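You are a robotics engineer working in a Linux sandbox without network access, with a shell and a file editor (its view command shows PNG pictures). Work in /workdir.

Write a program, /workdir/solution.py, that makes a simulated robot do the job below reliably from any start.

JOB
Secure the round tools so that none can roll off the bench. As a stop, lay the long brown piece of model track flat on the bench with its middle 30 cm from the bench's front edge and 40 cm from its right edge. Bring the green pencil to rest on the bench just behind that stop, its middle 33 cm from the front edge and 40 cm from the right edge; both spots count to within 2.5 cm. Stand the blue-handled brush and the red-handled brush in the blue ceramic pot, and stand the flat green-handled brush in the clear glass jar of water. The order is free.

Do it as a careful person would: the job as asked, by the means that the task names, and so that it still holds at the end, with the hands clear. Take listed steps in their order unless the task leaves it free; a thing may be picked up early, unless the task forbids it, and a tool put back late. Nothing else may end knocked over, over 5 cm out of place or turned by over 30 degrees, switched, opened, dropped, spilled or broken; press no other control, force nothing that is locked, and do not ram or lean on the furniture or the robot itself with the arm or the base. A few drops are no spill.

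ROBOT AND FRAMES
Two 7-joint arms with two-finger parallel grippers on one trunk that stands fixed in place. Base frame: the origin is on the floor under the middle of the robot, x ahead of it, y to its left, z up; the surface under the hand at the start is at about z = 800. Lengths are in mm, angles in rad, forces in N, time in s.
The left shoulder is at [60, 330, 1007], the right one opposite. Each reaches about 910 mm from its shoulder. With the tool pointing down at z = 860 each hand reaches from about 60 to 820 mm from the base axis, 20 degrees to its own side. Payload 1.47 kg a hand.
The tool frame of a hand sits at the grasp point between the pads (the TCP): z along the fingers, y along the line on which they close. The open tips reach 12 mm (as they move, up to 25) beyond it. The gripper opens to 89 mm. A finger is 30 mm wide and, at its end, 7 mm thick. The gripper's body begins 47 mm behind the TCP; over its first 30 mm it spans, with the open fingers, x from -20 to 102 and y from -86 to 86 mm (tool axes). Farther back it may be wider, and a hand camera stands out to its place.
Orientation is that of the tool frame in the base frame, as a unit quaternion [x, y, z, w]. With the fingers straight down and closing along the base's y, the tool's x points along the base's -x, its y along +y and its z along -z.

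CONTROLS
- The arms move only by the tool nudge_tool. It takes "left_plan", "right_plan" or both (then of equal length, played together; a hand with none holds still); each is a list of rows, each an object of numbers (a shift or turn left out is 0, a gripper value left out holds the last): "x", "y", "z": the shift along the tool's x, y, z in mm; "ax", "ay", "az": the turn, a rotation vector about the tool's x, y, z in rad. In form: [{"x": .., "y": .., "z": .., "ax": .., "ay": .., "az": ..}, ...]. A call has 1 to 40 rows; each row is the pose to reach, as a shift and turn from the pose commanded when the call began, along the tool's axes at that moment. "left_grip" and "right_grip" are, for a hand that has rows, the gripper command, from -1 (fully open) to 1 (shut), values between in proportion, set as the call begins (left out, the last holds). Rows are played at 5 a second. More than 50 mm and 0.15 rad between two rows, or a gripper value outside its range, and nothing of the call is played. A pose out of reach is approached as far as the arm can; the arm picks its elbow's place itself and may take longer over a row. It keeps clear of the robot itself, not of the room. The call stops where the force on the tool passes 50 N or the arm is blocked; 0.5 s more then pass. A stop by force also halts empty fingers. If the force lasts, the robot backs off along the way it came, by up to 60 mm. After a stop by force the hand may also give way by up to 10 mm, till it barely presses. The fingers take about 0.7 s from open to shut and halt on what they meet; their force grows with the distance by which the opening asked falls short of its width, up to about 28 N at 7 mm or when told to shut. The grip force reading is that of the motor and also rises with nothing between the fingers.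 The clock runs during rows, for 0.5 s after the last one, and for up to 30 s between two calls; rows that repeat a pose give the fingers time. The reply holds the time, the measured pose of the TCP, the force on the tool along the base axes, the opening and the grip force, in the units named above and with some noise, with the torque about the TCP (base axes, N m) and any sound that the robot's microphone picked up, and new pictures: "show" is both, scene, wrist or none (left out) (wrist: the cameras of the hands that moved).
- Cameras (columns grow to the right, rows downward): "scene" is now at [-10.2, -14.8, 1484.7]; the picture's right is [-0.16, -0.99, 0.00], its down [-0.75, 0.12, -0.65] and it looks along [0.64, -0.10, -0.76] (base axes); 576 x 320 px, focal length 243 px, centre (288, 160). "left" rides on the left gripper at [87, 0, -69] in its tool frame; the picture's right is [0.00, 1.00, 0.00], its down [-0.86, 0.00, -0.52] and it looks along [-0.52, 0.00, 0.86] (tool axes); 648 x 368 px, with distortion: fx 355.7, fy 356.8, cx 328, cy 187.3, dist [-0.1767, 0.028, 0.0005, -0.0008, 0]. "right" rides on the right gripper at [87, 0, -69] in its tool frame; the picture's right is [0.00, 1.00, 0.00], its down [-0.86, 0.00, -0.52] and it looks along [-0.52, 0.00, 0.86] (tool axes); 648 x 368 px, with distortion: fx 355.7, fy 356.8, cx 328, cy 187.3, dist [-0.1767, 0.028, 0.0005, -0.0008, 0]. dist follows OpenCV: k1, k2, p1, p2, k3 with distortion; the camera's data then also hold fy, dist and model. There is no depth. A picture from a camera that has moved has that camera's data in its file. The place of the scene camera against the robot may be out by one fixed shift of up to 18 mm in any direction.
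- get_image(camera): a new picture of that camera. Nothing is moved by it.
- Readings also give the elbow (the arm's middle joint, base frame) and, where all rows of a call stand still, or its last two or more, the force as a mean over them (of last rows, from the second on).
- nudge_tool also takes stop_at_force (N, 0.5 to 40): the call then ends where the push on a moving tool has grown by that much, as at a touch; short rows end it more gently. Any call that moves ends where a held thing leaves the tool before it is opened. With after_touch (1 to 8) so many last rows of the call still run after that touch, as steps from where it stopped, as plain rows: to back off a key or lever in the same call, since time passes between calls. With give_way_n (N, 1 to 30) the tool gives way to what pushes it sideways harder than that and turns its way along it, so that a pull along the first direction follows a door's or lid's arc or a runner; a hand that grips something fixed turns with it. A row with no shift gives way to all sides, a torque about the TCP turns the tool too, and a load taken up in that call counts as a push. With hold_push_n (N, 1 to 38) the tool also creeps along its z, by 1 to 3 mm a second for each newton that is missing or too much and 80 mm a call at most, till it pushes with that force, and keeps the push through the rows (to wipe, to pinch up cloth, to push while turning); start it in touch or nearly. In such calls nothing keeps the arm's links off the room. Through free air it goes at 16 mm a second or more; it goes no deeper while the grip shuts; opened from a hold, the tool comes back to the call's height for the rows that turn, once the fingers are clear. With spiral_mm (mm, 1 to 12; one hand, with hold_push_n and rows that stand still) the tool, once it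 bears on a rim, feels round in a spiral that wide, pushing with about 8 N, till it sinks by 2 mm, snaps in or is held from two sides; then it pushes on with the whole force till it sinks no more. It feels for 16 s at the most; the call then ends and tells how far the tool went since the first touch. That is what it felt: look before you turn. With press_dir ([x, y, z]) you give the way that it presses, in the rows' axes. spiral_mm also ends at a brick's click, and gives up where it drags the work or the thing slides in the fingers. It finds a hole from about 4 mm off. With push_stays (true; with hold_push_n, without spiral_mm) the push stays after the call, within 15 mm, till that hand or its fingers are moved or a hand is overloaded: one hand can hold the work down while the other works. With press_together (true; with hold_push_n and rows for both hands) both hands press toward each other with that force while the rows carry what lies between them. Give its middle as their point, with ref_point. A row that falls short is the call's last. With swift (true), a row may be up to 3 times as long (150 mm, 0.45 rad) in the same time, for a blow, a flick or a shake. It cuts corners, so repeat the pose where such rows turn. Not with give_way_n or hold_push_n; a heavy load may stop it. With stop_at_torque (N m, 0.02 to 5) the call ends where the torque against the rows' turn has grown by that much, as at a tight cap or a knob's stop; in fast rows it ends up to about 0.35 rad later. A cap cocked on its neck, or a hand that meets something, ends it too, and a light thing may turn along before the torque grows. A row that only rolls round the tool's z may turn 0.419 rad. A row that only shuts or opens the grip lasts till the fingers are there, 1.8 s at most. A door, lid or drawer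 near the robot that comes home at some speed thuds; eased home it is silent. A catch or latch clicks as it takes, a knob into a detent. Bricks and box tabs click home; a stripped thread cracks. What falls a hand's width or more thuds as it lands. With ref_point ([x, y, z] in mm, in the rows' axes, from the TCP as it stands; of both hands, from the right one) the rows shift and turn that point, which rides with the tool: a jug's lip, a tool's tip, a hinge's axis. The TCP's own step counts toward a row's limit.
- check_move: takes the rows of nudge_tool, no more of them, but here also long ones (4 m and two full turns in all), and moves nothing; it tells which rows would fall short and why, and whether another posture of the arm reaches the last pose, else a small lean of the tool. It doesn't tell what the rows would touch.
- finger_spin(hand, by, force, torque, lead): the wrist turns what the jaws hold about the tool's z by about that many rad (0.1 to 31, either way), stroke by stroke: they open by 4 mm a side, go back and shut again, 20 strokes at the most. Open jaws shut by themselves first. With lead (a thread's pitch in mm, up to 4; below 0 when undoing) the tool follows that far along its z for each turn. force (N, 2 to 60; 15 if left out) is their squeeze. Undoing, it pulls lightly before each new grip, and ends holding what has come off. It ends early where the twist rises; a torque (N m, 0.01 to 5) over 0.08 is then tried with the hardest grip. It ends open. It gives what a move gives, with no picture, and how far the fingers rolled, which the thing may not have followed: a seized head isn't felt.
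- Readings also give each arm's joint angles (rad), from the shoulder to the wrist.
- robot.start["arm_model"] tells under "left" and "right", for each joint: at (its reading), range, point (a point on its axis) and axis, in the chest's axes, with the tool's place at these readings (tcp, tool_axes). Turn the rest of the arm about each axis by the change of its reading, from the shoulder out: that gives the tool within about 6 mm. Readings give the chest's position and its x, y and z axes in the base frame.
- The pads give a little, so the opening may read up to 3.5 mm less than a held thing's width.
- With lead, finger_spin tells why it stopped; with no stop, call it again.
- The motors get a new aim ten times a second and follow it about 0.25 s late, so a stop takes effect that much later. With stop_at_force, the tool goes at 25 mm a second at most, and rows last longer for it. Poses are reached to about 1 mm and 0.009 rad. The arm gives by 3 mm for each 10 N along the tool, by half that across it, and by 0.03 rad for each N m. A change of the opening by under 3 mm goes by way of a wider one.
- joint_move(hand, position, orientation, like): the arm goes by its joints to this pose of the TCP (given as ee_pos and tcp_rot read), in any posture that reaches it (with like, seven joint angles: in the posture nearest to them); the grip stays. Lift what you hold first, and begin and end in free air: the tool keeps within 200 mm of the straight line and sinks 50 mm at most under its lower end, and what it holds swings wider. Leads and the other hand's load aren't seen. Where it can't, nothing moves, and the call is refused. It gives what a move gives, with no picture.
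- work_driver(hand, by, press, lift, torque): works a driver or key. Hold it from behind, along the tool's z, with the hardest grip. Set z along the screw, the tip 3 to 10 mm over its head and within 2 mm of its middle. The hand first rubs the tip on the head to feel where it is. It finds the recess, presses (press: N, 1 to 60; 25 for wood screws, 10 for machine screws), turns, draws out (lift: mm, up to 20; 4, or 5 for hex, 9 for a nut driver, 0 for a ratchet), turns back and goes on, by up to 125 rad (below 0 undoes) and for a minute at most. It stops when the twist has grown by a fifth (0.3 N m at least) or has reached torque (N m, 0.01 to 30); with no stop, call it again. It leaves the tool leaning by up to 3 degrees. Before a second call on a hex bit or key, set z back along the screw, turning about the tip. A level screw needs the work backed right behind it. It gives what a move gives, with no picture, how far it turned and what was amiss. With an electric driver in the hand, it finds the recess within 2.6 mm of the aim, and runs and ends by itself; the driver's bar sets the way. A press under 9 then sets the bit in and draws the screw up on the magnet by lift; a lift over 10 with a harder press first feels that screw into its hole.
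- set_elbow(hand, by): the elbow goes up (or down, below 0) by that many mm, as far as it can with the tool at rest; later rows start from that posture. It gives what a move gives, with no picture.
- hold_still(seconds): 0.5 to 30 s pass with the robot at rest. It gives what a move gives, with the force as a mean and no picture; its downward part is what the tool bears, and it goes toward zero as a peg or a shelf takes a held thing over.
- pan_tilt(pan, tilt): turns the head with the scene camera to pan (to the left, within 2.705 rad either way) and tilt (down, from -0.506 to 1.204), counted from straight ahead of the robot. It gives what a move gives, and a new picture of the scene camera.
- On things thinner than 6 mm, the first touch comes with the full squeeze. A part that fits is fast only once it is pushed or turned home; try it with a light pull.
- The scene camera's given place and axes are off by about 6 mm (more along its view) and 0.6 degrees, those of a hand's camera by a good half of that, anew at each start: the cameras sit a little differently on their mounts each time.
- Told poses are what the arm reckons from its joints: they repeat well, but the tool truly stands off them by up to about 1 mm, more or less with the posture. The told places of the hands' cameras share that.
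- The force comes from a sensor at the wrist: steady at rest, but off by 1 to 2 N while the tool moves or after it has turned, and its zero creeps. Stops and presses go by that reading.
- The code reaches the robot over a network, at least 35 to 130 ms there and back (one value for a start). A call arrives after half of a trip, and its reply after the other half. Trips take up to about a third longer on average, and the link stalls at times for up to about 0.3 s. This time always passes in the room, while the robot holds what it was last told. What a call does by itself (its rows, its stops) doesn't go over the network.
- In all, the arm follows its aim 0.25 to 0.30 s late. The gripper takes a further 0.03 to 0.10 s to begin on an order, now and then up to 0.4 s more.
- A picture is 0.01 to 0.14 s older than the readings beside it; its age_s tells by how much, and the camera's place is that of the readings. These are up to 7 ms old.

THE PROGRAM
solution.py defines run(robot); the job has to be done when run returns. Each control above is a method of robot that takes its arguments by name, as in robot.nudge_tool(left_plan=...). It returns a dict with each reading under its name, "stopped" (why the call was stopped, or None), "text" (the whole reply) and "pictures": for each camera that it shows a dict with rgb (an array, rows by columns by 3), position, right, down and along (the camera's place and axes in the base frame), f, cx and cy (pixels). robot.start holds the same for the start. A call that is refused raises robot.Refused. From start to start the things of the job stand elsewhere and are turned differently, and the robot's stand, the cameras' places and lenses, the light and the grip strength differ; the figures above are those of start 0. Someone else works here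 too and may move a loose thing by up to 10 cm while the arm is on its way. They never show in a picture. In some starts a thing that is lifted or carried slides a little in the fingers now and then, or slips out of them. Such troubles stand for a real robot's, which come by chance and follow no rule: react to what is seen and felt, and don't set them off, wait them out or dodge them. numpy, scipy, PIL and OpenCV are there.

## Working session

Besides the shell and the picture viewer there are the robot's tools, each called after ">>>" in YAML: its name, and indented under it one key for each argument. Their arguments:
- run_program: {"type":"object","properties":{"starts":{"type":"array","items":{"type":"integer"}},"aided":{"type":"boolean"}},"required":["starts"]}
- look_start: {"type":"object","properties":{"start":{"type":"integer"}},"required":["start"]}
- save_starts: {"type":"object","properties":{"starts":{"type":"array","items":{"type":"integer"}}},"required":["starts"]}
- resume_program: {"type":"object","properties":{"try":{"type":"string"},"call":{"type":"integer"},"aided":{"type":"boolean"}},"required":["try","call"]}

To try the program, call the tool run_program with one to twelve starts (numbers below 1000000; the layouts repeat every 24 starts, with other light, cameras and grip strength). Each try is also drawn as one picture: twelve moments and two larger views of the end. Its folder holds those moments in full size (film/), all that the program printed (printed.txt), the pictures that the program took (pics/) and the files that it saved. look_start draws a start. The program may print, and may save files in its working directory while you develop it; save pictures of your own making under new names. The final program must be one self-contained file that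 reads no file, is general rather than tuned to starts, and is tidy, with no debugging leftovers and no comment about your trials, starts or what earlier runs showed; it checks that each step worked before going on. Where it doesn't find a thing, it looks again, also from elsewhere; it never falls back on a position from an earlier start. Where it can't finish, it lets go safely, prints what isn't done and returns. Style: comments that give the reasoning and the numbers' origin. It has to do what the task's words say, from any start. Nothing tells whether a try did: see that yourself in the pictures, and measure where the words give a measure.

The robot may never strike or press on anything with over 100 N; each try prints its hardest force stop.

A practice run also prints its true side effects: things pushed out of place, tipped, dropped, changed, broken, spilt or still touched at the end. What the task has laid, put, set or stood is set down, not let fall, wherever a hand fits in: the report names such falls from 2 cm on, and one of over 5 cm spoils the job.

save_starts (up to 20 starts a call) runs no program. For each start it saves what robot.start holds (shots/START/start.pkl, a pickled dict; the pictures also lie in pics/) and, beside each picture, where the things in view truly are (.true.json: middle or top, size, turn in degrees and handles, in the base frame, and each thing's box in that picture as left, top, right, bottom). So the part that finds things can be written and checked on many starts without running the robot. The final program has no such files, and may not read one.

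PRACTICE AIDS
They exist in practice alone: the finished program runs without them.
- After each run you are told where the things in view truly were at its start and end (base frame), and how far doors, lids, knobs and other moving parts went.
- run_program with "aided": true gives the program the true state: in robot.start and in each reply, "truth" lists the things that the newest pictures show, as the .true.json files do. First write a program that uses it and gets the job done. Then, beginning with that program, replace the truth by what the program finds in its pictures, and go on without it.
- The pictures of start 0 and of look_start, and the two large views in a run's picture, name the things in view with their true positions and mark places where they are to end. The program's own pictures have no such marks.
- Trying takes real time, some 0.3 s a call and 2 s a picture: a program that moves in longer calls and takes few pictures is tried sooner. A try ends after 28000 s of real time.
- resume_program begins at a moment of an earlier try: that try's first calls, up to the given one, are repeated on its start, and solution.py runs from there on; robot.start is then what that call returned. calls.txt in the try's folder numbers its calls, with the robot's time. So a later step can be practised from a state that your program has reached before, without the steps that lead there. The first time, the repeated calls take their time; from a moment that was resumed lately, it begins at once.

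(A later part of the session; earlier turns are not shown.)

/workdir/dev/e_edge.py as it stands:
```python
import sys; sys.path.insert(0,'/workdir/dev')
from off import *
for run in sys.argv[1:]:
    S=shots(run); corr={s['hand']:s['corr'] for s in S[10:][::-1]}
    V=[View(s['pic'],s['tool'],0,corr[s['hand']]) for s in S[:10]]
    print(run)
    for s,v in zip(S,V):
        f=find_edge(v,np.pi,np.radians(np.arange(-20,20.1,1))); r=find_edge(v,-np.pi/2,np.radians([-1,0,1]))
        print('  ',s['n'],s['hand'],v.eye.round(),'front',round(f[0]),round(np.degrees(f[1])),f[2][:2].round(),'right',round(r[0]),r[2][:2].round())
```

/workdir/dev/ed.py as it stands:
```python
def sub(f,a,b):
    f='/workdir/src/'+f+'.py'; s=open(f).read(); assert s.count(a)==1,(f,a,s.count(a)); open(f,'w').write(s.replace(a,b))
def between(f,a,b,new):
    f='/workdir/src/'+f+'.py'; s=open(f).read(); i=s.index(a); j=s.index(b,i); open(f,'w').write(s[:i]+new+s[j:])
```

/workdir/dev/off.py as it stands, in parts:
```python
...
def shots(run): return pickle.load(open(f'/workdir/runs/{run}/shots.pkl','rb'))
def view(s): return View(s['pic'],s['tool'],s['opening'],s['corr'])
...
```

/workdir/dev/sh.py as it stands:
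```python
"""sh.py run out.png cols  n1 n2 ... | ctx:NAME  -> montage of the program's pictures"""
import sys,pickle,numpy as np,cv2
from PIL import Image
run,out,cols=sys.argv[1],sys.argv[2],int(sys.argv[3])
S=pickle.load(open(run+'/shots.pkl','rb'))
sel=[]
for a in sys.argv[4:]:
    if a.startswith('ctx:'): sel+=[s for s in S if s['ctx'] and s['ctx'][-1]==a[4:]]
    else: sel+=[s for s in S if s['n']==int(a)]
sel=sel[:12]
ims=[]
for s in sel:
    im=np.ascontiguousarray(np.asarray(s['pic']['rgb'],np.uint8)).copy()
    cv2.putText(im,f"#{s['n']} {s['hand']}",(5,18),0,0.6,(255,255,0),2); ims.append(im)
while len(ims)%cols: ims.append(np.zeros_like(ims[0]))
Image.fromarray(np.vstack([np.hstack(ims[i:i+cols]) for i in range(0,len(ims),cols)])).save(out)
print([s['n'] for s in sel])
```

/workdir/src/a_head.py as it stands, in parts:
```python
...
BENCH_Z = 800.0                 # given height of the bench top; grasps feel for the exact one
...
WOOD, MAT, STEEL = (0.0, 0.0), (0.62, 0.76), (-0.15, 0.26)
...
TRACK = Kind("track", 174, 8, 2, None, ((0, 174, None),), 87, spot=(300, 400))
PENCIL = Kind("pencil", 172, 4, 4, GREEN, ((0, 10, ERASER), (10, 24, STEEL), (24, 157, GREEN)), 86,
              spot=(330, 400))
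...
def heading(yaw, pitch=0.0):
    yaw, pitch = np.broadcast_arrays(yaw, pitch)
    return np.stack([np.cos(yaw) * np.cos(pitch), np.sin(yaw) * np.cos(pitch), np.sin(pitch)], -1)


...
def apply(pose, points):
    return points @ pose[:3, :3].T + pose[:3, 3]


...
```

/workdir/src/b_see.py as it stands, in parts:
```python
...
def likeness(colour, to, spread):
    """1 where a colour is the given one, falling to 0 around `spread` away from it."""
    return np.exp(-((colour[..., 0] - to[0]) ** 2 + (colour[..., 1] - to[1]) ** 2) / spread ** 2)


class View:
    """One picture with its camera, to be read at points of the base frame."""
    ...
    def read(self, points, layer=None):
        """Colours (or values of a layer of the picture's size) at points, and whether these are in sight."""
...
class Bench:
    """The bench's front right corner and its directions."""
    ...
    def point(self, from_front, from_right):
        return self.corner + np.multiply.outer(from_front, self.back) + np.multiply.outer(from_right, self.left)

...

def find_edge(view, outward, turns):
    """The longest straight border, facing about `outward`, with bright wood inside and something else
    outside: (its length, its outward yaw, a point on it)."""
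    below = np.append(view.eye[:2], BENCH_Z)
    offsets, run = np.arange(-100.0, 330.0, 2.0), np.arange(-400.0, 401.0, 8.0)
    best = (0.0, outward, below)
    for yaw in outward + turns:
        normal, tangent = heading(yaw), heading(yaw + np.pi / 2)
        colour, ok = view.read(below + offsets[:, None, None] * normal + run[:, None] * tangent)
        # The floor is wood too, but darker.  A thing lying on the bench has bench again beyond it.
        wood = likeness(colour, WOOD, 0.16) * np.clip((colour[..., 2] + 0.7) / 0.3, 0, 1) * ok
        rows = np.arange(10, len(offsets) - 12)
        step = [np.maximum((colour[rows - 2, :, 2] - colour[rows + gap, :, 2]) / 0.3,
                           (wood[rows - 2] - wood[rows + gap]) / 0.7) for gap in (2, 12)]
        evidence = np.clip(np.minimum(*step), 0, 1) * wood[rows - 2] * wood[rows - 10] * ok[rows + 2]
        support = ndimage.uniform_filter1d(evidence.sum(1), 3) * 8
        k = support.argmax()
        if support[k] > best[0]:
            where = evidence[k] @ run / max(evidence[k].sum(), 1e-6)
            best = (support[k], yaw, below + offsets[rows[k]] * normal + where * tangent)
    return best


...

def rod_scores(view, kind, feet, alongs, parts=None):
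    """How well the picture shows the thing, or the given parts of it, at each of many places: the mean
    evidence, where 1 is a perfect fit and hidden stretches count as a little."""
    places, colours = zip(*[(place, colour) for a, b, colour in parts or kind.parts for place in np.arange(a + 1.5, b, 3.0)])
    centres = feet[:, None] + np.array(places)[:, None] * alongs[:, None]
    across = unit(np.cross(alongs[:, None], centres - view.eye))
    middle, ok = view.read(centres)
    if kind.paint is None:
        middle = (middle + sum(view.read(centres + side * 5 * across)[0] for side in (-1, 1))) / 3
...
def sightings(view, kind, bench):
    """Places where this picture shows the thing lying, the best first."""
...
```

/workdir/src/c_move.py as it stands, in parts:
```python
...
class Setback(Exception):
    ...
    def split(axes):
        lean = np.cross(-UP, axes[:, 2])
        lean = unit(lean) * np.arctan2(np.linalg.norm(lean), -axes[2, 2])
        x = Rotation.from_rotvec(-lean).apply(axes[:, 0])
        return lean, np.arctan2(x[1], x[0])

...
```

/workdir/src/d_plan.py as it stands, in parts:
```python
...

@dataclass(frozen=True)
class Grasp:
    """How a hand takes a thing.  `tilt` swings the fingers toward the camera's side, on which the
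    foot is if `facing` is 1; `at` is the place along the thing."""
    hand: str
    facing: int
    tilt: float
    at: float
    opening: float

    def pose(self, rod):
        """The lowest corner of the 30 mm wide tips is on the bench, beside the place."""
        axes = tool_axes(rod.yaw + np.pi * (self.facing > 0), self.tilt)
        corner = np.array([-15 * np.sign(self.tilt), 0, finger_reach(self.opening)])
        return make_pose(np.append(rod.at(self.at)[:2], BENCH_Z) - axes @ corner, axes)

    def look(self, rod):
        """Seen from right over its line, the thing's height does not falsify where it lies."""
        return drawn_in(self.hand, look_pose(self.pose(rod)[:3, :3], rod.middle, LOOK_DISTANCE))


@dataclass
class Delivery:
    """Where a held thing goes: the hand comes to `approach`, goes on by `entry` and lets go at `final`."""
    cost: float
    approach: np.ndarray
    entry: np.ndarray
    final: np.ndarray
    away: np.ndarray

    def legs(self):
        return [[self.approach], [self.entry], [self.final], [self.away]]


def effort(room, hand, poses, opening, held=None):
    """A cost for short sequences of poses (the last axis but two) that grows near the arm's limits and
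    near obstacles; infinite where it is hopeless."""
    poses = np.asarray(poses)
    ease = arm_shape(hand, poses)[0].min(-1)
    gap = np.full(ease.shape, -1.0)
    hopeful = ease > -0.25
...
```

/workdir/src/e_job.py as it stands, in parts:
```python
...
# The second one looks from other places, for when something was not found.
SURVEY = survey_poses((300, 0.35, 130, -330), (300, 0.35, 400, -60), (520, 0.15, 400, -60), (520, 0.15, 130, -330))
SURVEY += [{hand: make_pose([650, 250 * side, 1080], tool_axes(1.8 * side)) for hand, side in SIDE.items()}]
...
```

```bash
cd /workdir; python - <<'E'
import sys,glob; sys.path.insert(0,'/workdir/dev')
from off import *
import re
for run in sorted(glob.glob('/workdir/runs/01[1234]*/shots.pkl')):
    run=run.split('/')[-2]; S=shots(run); o=[]
    b=Bench(np.array([150,-550,800.]),0)
    for s in S:
        if s['ctx'][-1]=='lay':
            v=view(s); best=None
            for k in (TRACK,PENCIL):
                for r in sightings(v,k,b)[:1]:
                    l=apply(np.linalg.inv(s['tool']),r.middle)[1]
                    if abs(l)<12: o.append(f"{s['hand'][0]} {k.name[:3]} {l:+.1f} corr{s['corr'][:2].round(1)}")
    print(run,*o[:3],sep=' | ')
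E
```

```text
011_start10 | r tra +0.8 corr[ 0.6 -0.3] | l pen -0.8 corr[ 1.6 -0. ]
011_start11 | r tra +1.3 corr[-1.8 -4.3] | l pen -0.6 corr[ 0.3 -5.3]
011_start27 | r tra +2.0 corr[-0.8 -0.8] | l pen +0.8 corr[ 2.1 -4.5]
011_start28 | r tra -2.4 corr[ 1.2 -0.6] | l pen +0.9 corr[-2.7 -0. ]
011_start8 | r tra +1.0 corr[1.3 1.8] | r pen -0.6 corr[1.3 1.8]
011_start9 | r tra +3.7 corr[-1.8 -4.2] | r pen +2.1 corr[-1.8 -4.2]
012_start11 | r tra +1.0 corr[-1.8 -4.3] | l pen -1.5 corr[ 0.4 -5.3]
012_start27 | r tra -1.4 corr[-0.8 -0.6] | l pen -3.9 corr[ 2.2 -4.5]
012_start3 | r tra +1.2 corr[-0.5 -0.7] | r pen +1.0 corr[-0.5 -0.7]
012_start4 | r tra -5.7 corr[-2.8 -0.1] | l pen -3.5 corr[ 1.4 -3.4]
013_start48 | r tra +0.9 corr[0. 0.] | r pen -0.2 corr[0. 0.]
013_start49 | r tra -2.4 corr[-3.8  1.5] | l pen -1.9 corr[4.4 0.3]
013_start50 | r tra -4.6 corr[-2.2  3. ] | l pen +0.2 corr[ 4.2 -4.5]
013_start53 | r tra +1.9 corr[-0.9 -1.1] | l pen -2.5 corr[ 0.7 -3.7]
013_start54 | r tra -1.6 corr[ 1.9 -1.8] | r pen -3.1 corr[ 1.9 -1.8]
013_start55 | l tra -1.5 corr[-3.6 -0.6] | r pen +0.2 corr[-1.2 -0.5]
014_start50 | r tra -5.1 corr[-2.3  3.1] | l pen -2.7 corr[ 4.4 -4.3] | r pen -1.8 corr[-2.3  3.1]
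014_start54 | r tra -3.3 corr[ 1.9 -1.8] | r pen -1.3 corr[ 1.9 -1.8]
014_start55 | r tra +3.1 corr[-1.1 -0.1] | r pen +1.6 corr[-1.1 -0.1]
014_start56 | r tra -3.4 corr[-2.  -0.7] | r pen -1.8 corr[-2.  -0.7]
014_start57 | r pen -1.0 corr[-0.6 -0.8] | r tra +0.1 corr[-0.6 -0.8]
014_start58 | r tra -3.8 corr[-1.8 -3.7] | r pen +0.5 corr[-1.8 -3.7]
```

```bash
cd /workdir; python dev/sh.py runs/014_start50 /tmp/a.png 2 2 3 6 12; python dev/e_edge.py 014_start50 010_start2 | cut -c1-110
```

```text
[2, 3, 6, 12]
014_start50
   2 left [ 238.  135. 1174.] front 522 181 [242.  28.] right 30 [422. -58.]
   3 right [ 253. -302. 1175.] front 328 180 [ 237. -285.] right 214 [ 134. -600.]
   5 left [ 254.  358. 1176.] front 394 180 [240. 490.] right 43 [298. 369.]
   6 right [ 245.  -62. 1175.] front 693 180 [237. -69.] right 17 [ 412. -369.]
   8 left [ 456.  352. 1160.] front 95 181 [241. 607.] right 47 [627. 125.]
   9 right [ 448.  -60. 1164.] front 143 180 [ 520. -149.] right 72 [ 594. -327.]
   11 left [ 440.  122. 1158.] front 90 183 [447. 263.] right 58 [ 726. -130.]
   12 right [ 456. -295. 1163.] front 72 180 [ 520. -242.] right 283 [ 463. -449.]
   14 left [ 634.  340. 1148.] front 58 173 [530.  37.] right 102 [822.  98.]
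   15 right [ 634. -333. 1151.] front 69 180 [ 524. -122.] right 125 [ 706. -254.]
010_start2
   2 left [ 244.  134. 1175.] front 540 180 [236.  34.] right 22 [413. -59.]
   3 right [ 248. -298. 1174.] front 337 180 [ 238. -275.] right 190 [ 119. -593.]
   5 left [ 259.  360. 1175.] front 399 180 [241. 508.] right 60 [ 38. 444.]
   6 right [ 239.  -61. 1174.] front 673 180 [237. -60.] right 23 [317.  -2.]
   8 left [ 462.  355. 1163.] front 85 180 [240. 609.] right 43 [632. 119.]
   9 right [ 442.  -59. 1162.] front 133 180 [ 518. -133.] right 78 [ 650. -323.]
   11 left [ 448.  123. 1162.] front 232 181 [443.  22.] right 70 [ 736. -139.]
   12 right [ 452. -291. 1161.] front 76 180 [ 520. -242.] right 278 [ 457. -447.]
   14 left [ 636.  332. 1150.] front 61 180 [518.  45.] right 91 [852. 101.]
   15 right [ 630. -335. 1149.] front 75 192 [262. -67.] right 111 [ 688. -254.]
```

View /tmp/a.png

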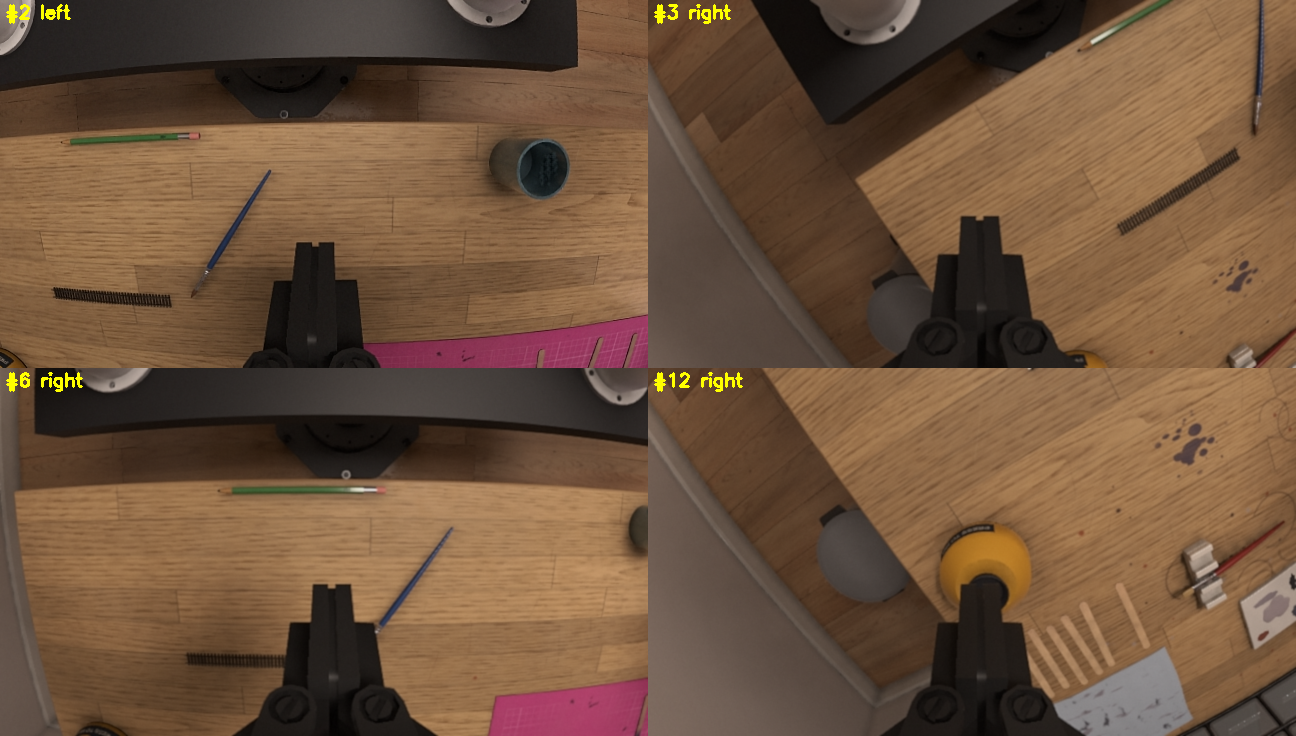

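```bash
cd /workdir; PYTHONPATH=dev python - <<'E'
from ed import *
between('b_see','def find_edge','def rod_scores','''@dataclass
class Border:
    """A straight stretch in one picture with bright wood inside and something else outside, as it would lie
    if it were level with the bench."""
    length: float
    yaw: float                  # outward
    point: np.ndarray
    eye: np.ndarray


def find_borders(view, yaws):
    """The picture's longest border that faces one of these ways, and the long ones parallel to it."""
    below = np.append(view.eye[:2], BENCH_Z)
    offsets, run = np.arange(-150.0, 450.0, 2.0), np.arange(-400.0, 401.0, 8.0)
    rows, families = np.arange(10, len(offsets) - 12), []
    for yaw in yaws:
        normal, tangent = heading(yaw), heading(yaw + np.pi / 2)
        colour, ok = view.read(below + offsets[:, None, None] * normal + run[:, None] * tangent)
        # The floor is wood too, but darker.  A thing lying on the bench has bench again 24 mm beyond it.
        wood = likeness(colour, WOOD, 0.16) * np.clip((colour[..., 2] + 0.7) / 0.3, 0, 1) * ok
        step = [np.maximum((colour[rows - 2, :, 2] - colour[rows + gap, :, 2]) / 0.3,
                           (wood[rows - 2] - wood[rows + gap]) / 0.7) for gap in (2, 12)]
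        evidence = np.clip(np.minimum(*step), 0, 1) * wood[rows - 2] * wood[rows - 10] * ok[rows + 2]
        lengths = ndimage.uniform_filter1d(evidence.sum(1), 3) * 8
        peaks = np.flatnonzero((lengths == ndimage.maximum_filter1d(lengths, 21)) & (lengths > 60))
        families.append([Border(lengths[k], yaw, below + offsets[rows[k]] * normal
                                + np.average(run, weights=evidence[k] + 1e-6) * tangent, view.eye) for k in peaks])
    return max(families, key=lambda family: max((border.length for border in family), default=0))


def find_edge(views, yaws, parallax=0.0):
    """The yaw of an edge of the bench, and a point on it.

    Things on the bench make only short borders.  The floor makes long ones with the wall and with the robot's
    stand, but these lie outside the true edge, and the wall's shifts when the camera moves across it."""
    borders = [border for view in views for border in find_borders(view, yaws)]
    groups = []
    for border in borders:
        normal = heading(border.yaw)
        group = [other for other in borders if abs((other.point - border.point) @ normal) < 12]
        if border.length > 180 and len(group) > 1 and np.ptp([other.eye @ normal for other in group]) >= parallax:
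            weights = np.array([other.length for other in group])
            groups.append((weights.sum(), np.average([other.yaw for other in group], weights=weights ** 2),
                           np.average([other.point for other in group], axis=0, weights=weights)))
    longest = max((group[0] for group in groups), default=0)
    return min((group[1:] for group in groups if group[0] > 0.6 * longest),
               key=lambda edge: edge[1] @ heading(np.mean(yaws)), default=None)


def find_bench(views):
    """The front edge is long and gives the bench's turn; the right edge is square to it."""
    front = find_edge(views, np.pi + np.radians(np.arange(-20, 20.1, 1)))
    right = front and find_edge(views, front[0] + np.radians([89, 90, 91]), parallax=60)
    if right is None:
        return None
    back = -heading(front[0])
    return Bench(right[1] + ((front[1] - right[1]) @ back) * back, front[0] - np.pi)


''')
sub('e_job','(300, 0.35, 130, -330), (300, 0.35, 400, -60)','(300, 0.35, 130, -430), (300, 0.35, 400, -60)')
E
cat > dev/e_edge.py <<'E'
import sys,glob; sys.path.insert(0,'/workdir/dev')
from off import *
for run in sorted(glob.glob('/workdir/runs/0*/shots.pkl')):
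    run=run.split('/')[-2]
    if run<sys.argv[1]: continue
    S=shots(run); corr={s['hand']:s['corr'] for s in S[10:][::-1]}
    V=[View(s['pic'],s['tool'],0,corr.get(s['hand'],np.zeros(3))) for s in S[:10]]
    b=find_bench(V); o=f'{run} '+(f'{b.corner[:2].round()} {np.degrees(b.yaw):.1f}' if b else 'None')
    for yaws,ax in ((np.pi+np.radians([-1,0,1]),0),(np.radians([-91,-90,-89]),1)):
        B=sorted([x for v in V for x in find_borders(v,yaws)],key=lambda x:x.point[ax]); G=[]
        for x in B:
            if G and abs(G[-1][-1].point[ax]-x.point[ax])<12: G[-1].append(x)
            else: G.append([x])
        o+=' || '+' '.join(f"{np.mean([x.point[ax] for x in g]):.0f}:"+'+'.join(f'{x.length:.0f}' for x in g) for g in G if max(x.length for x in g)>140)
    print(o,flush=True)
E
time python dev/e_edge.py 009
```

```text
009_start1 [ 187. -442.] -0.6 || 192:559+665+248+301+126+287 || -446:275+153+281+252 449:184
009_start2 [ 241. -444.] 0.2 || 180:147+124 239:536+679+339+125+411+202 320:124+70+173+91+62 || -593:193 -579:148 -444:114+277+305+289 448:191
009_start3 [ 188. -450.] -0.1 || 190:562+681+337+242+61+186 471:141+86+61 || -450:286+224+265+155+177+162 449:178
009_start4 [ 189. -446.] -0.0 || -134:156 190:692+724+242+545+234+330 417:183+78 || -446:161+273+285+276 449:180 474:201
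010_start1 [ 187. -442.] -0.5 || 192:560+662+247+310 || -445:154+272+278+279 -228:85+79+167 450:183
010_start2 [ 239. -444.] 0.0 || 180:127+148 241:540+673+337+85+399+71+82 320:120+171+79+65+95 441:70+232 || -587:190+146 -444:278+113+300+293 -227:177 448:193
010_start5 [ 189. -276.] -0.1 || 190:715+544+292+322 || -598:144 -497:182+254 -276:210+88+81 448:183
010_start6 [ 189. -444.] -0.1 || 190:555+318+702+251 || -582:172 -445:165+291+313+305 -227:198+82+77 449:197
010_start7 [ 187. -450.] 0.0 || 187:484+252+652+315 270:166+130+77+115 436:192 471:142+98+74 || -584:146 -450:290+161+248+276 -229:74+186+87 450:178
011_start10 [ 191. -393.] 0.0 || 192:572+638+202+350 409:188 || -578:142 -564:190 -394:236+130+86+325+280 449:181
011_start11 [ 185. -452.] -0.2 || 187:560+688+254+316 || -582:201 -452:297+233+161+274 -230:81+170+76 451:193
011_start27 [ 189. -449.] 0.0 || 189:577+699+351+247 || -594:188+195 -449:268+288+154+263 -228:78+86+188 444:190
011_start28 [ 188. -455.] 0.0 || 188:711+240+588+337 410:190 472:147+74+124+74 || -584:145 -455:316+243+163+284 -223:191+86+84 450:188
011_start8 [ 190. -398.] 0.0 || 191:655+198+296+561 || -581:163 -566:173 -398:284+132+222+76+337 450:196
011_start9 [ 190. -446.] 0.0 || 190:589+670+344+248 || -581:144 -446:162+281+264+272 -223:178+82+73 450:181
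012_start11 [ 185. -452.] -0.2 || 187:560+688+254+316 || -584:199 -452:296+231+161+278 -230:86+172+78 451:193
012_start27 [ 189. -449.] 0.0 || 189:577+694+349+251 || -600:180 -587:187 -449:267+153+292+270 -229:86+84+195 445:193
012_start3 [ 188. -450.] -0.1 || 189:686+561+331+242 || -584:149 -450:274+244+152+265 -228:194+80+75 450:186
012_start4 [ 189. -447.] -0.1 || 190:691+546+241+322 414:183 || -448:284+158+288+281 -226:178+84+67 448:184
013_start48 [ 192. -454.] 0.0 || 192:548+317+215+667 || -454:201+225+284+161 -223:76+195+93 451:199
013_start49 [ 190. -448.] 0.0 || 190:241+663+551+331 || -588:152 -448:299+161+282+255 -224:163+92+86 447:181
013_start50 [ 244. -452.] 0.4 || 183:148+160 243:330+698+520+91+393+76+66 322:63+110+67+144+100 || -601:216 -588:177 -451:274+306+280+101 -227:182 447:199
013_start53 [ 190. -276.] 0.0 || 190:690+295+552+341 || -602:153 -500:188+283 -274:189+81+80 448:179
013_start54 [ 189. -451.] -0.2 || 191:259+721+568+318 || -451:277+203+137+196 -226:163 450:183
013_start55 [ 187. -446.] 0.0 || 188:328+490+609+241 269:114+166+122+86+65 436:191 || -589:87+153 -446:278+158+286+253 -221:194+84+89 450:191
014_start50 [ 242. -451.] 0.3 || 182:153+157 243:328+693+394+95+522+76+65 321:65+144+110+69+97 523:72+143+91+69 || -594:214+171 -450:253+310+107+283 -227:182 448:197
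014_start54 [ 190. -452.] -0.1 || 191:730+259+568+324 || -452:287+204+137+191 -221:169+92 450:190
014_start55 [ 191. -449.] 0.5 || 187:330+492+625+239 267:60+117+165+108+89 437:190 || -588:88+155 -446:160+277+257+290 -220:191+82+92 449:189
014_start56 [ 189. -401.] -0.0 || 190:597+209+671+336 || -587:257 -573:280 -401:341+277+128+229+86 450:176
014_start57 [ 188. -448.] 0.0 || 188:594+237+332+689 || -599:183 -583:202 -448:271+166+278+288 -226:80+189+84 449:181
014_start58 [ 194. -400.] 0.3 || 191:345+544+638+216 411:189 || -584:241 -569:260 -398:240+128+276+313+88 445:174
real	0m41.458s
user	0m40.666s
sys	0m0.858s
```

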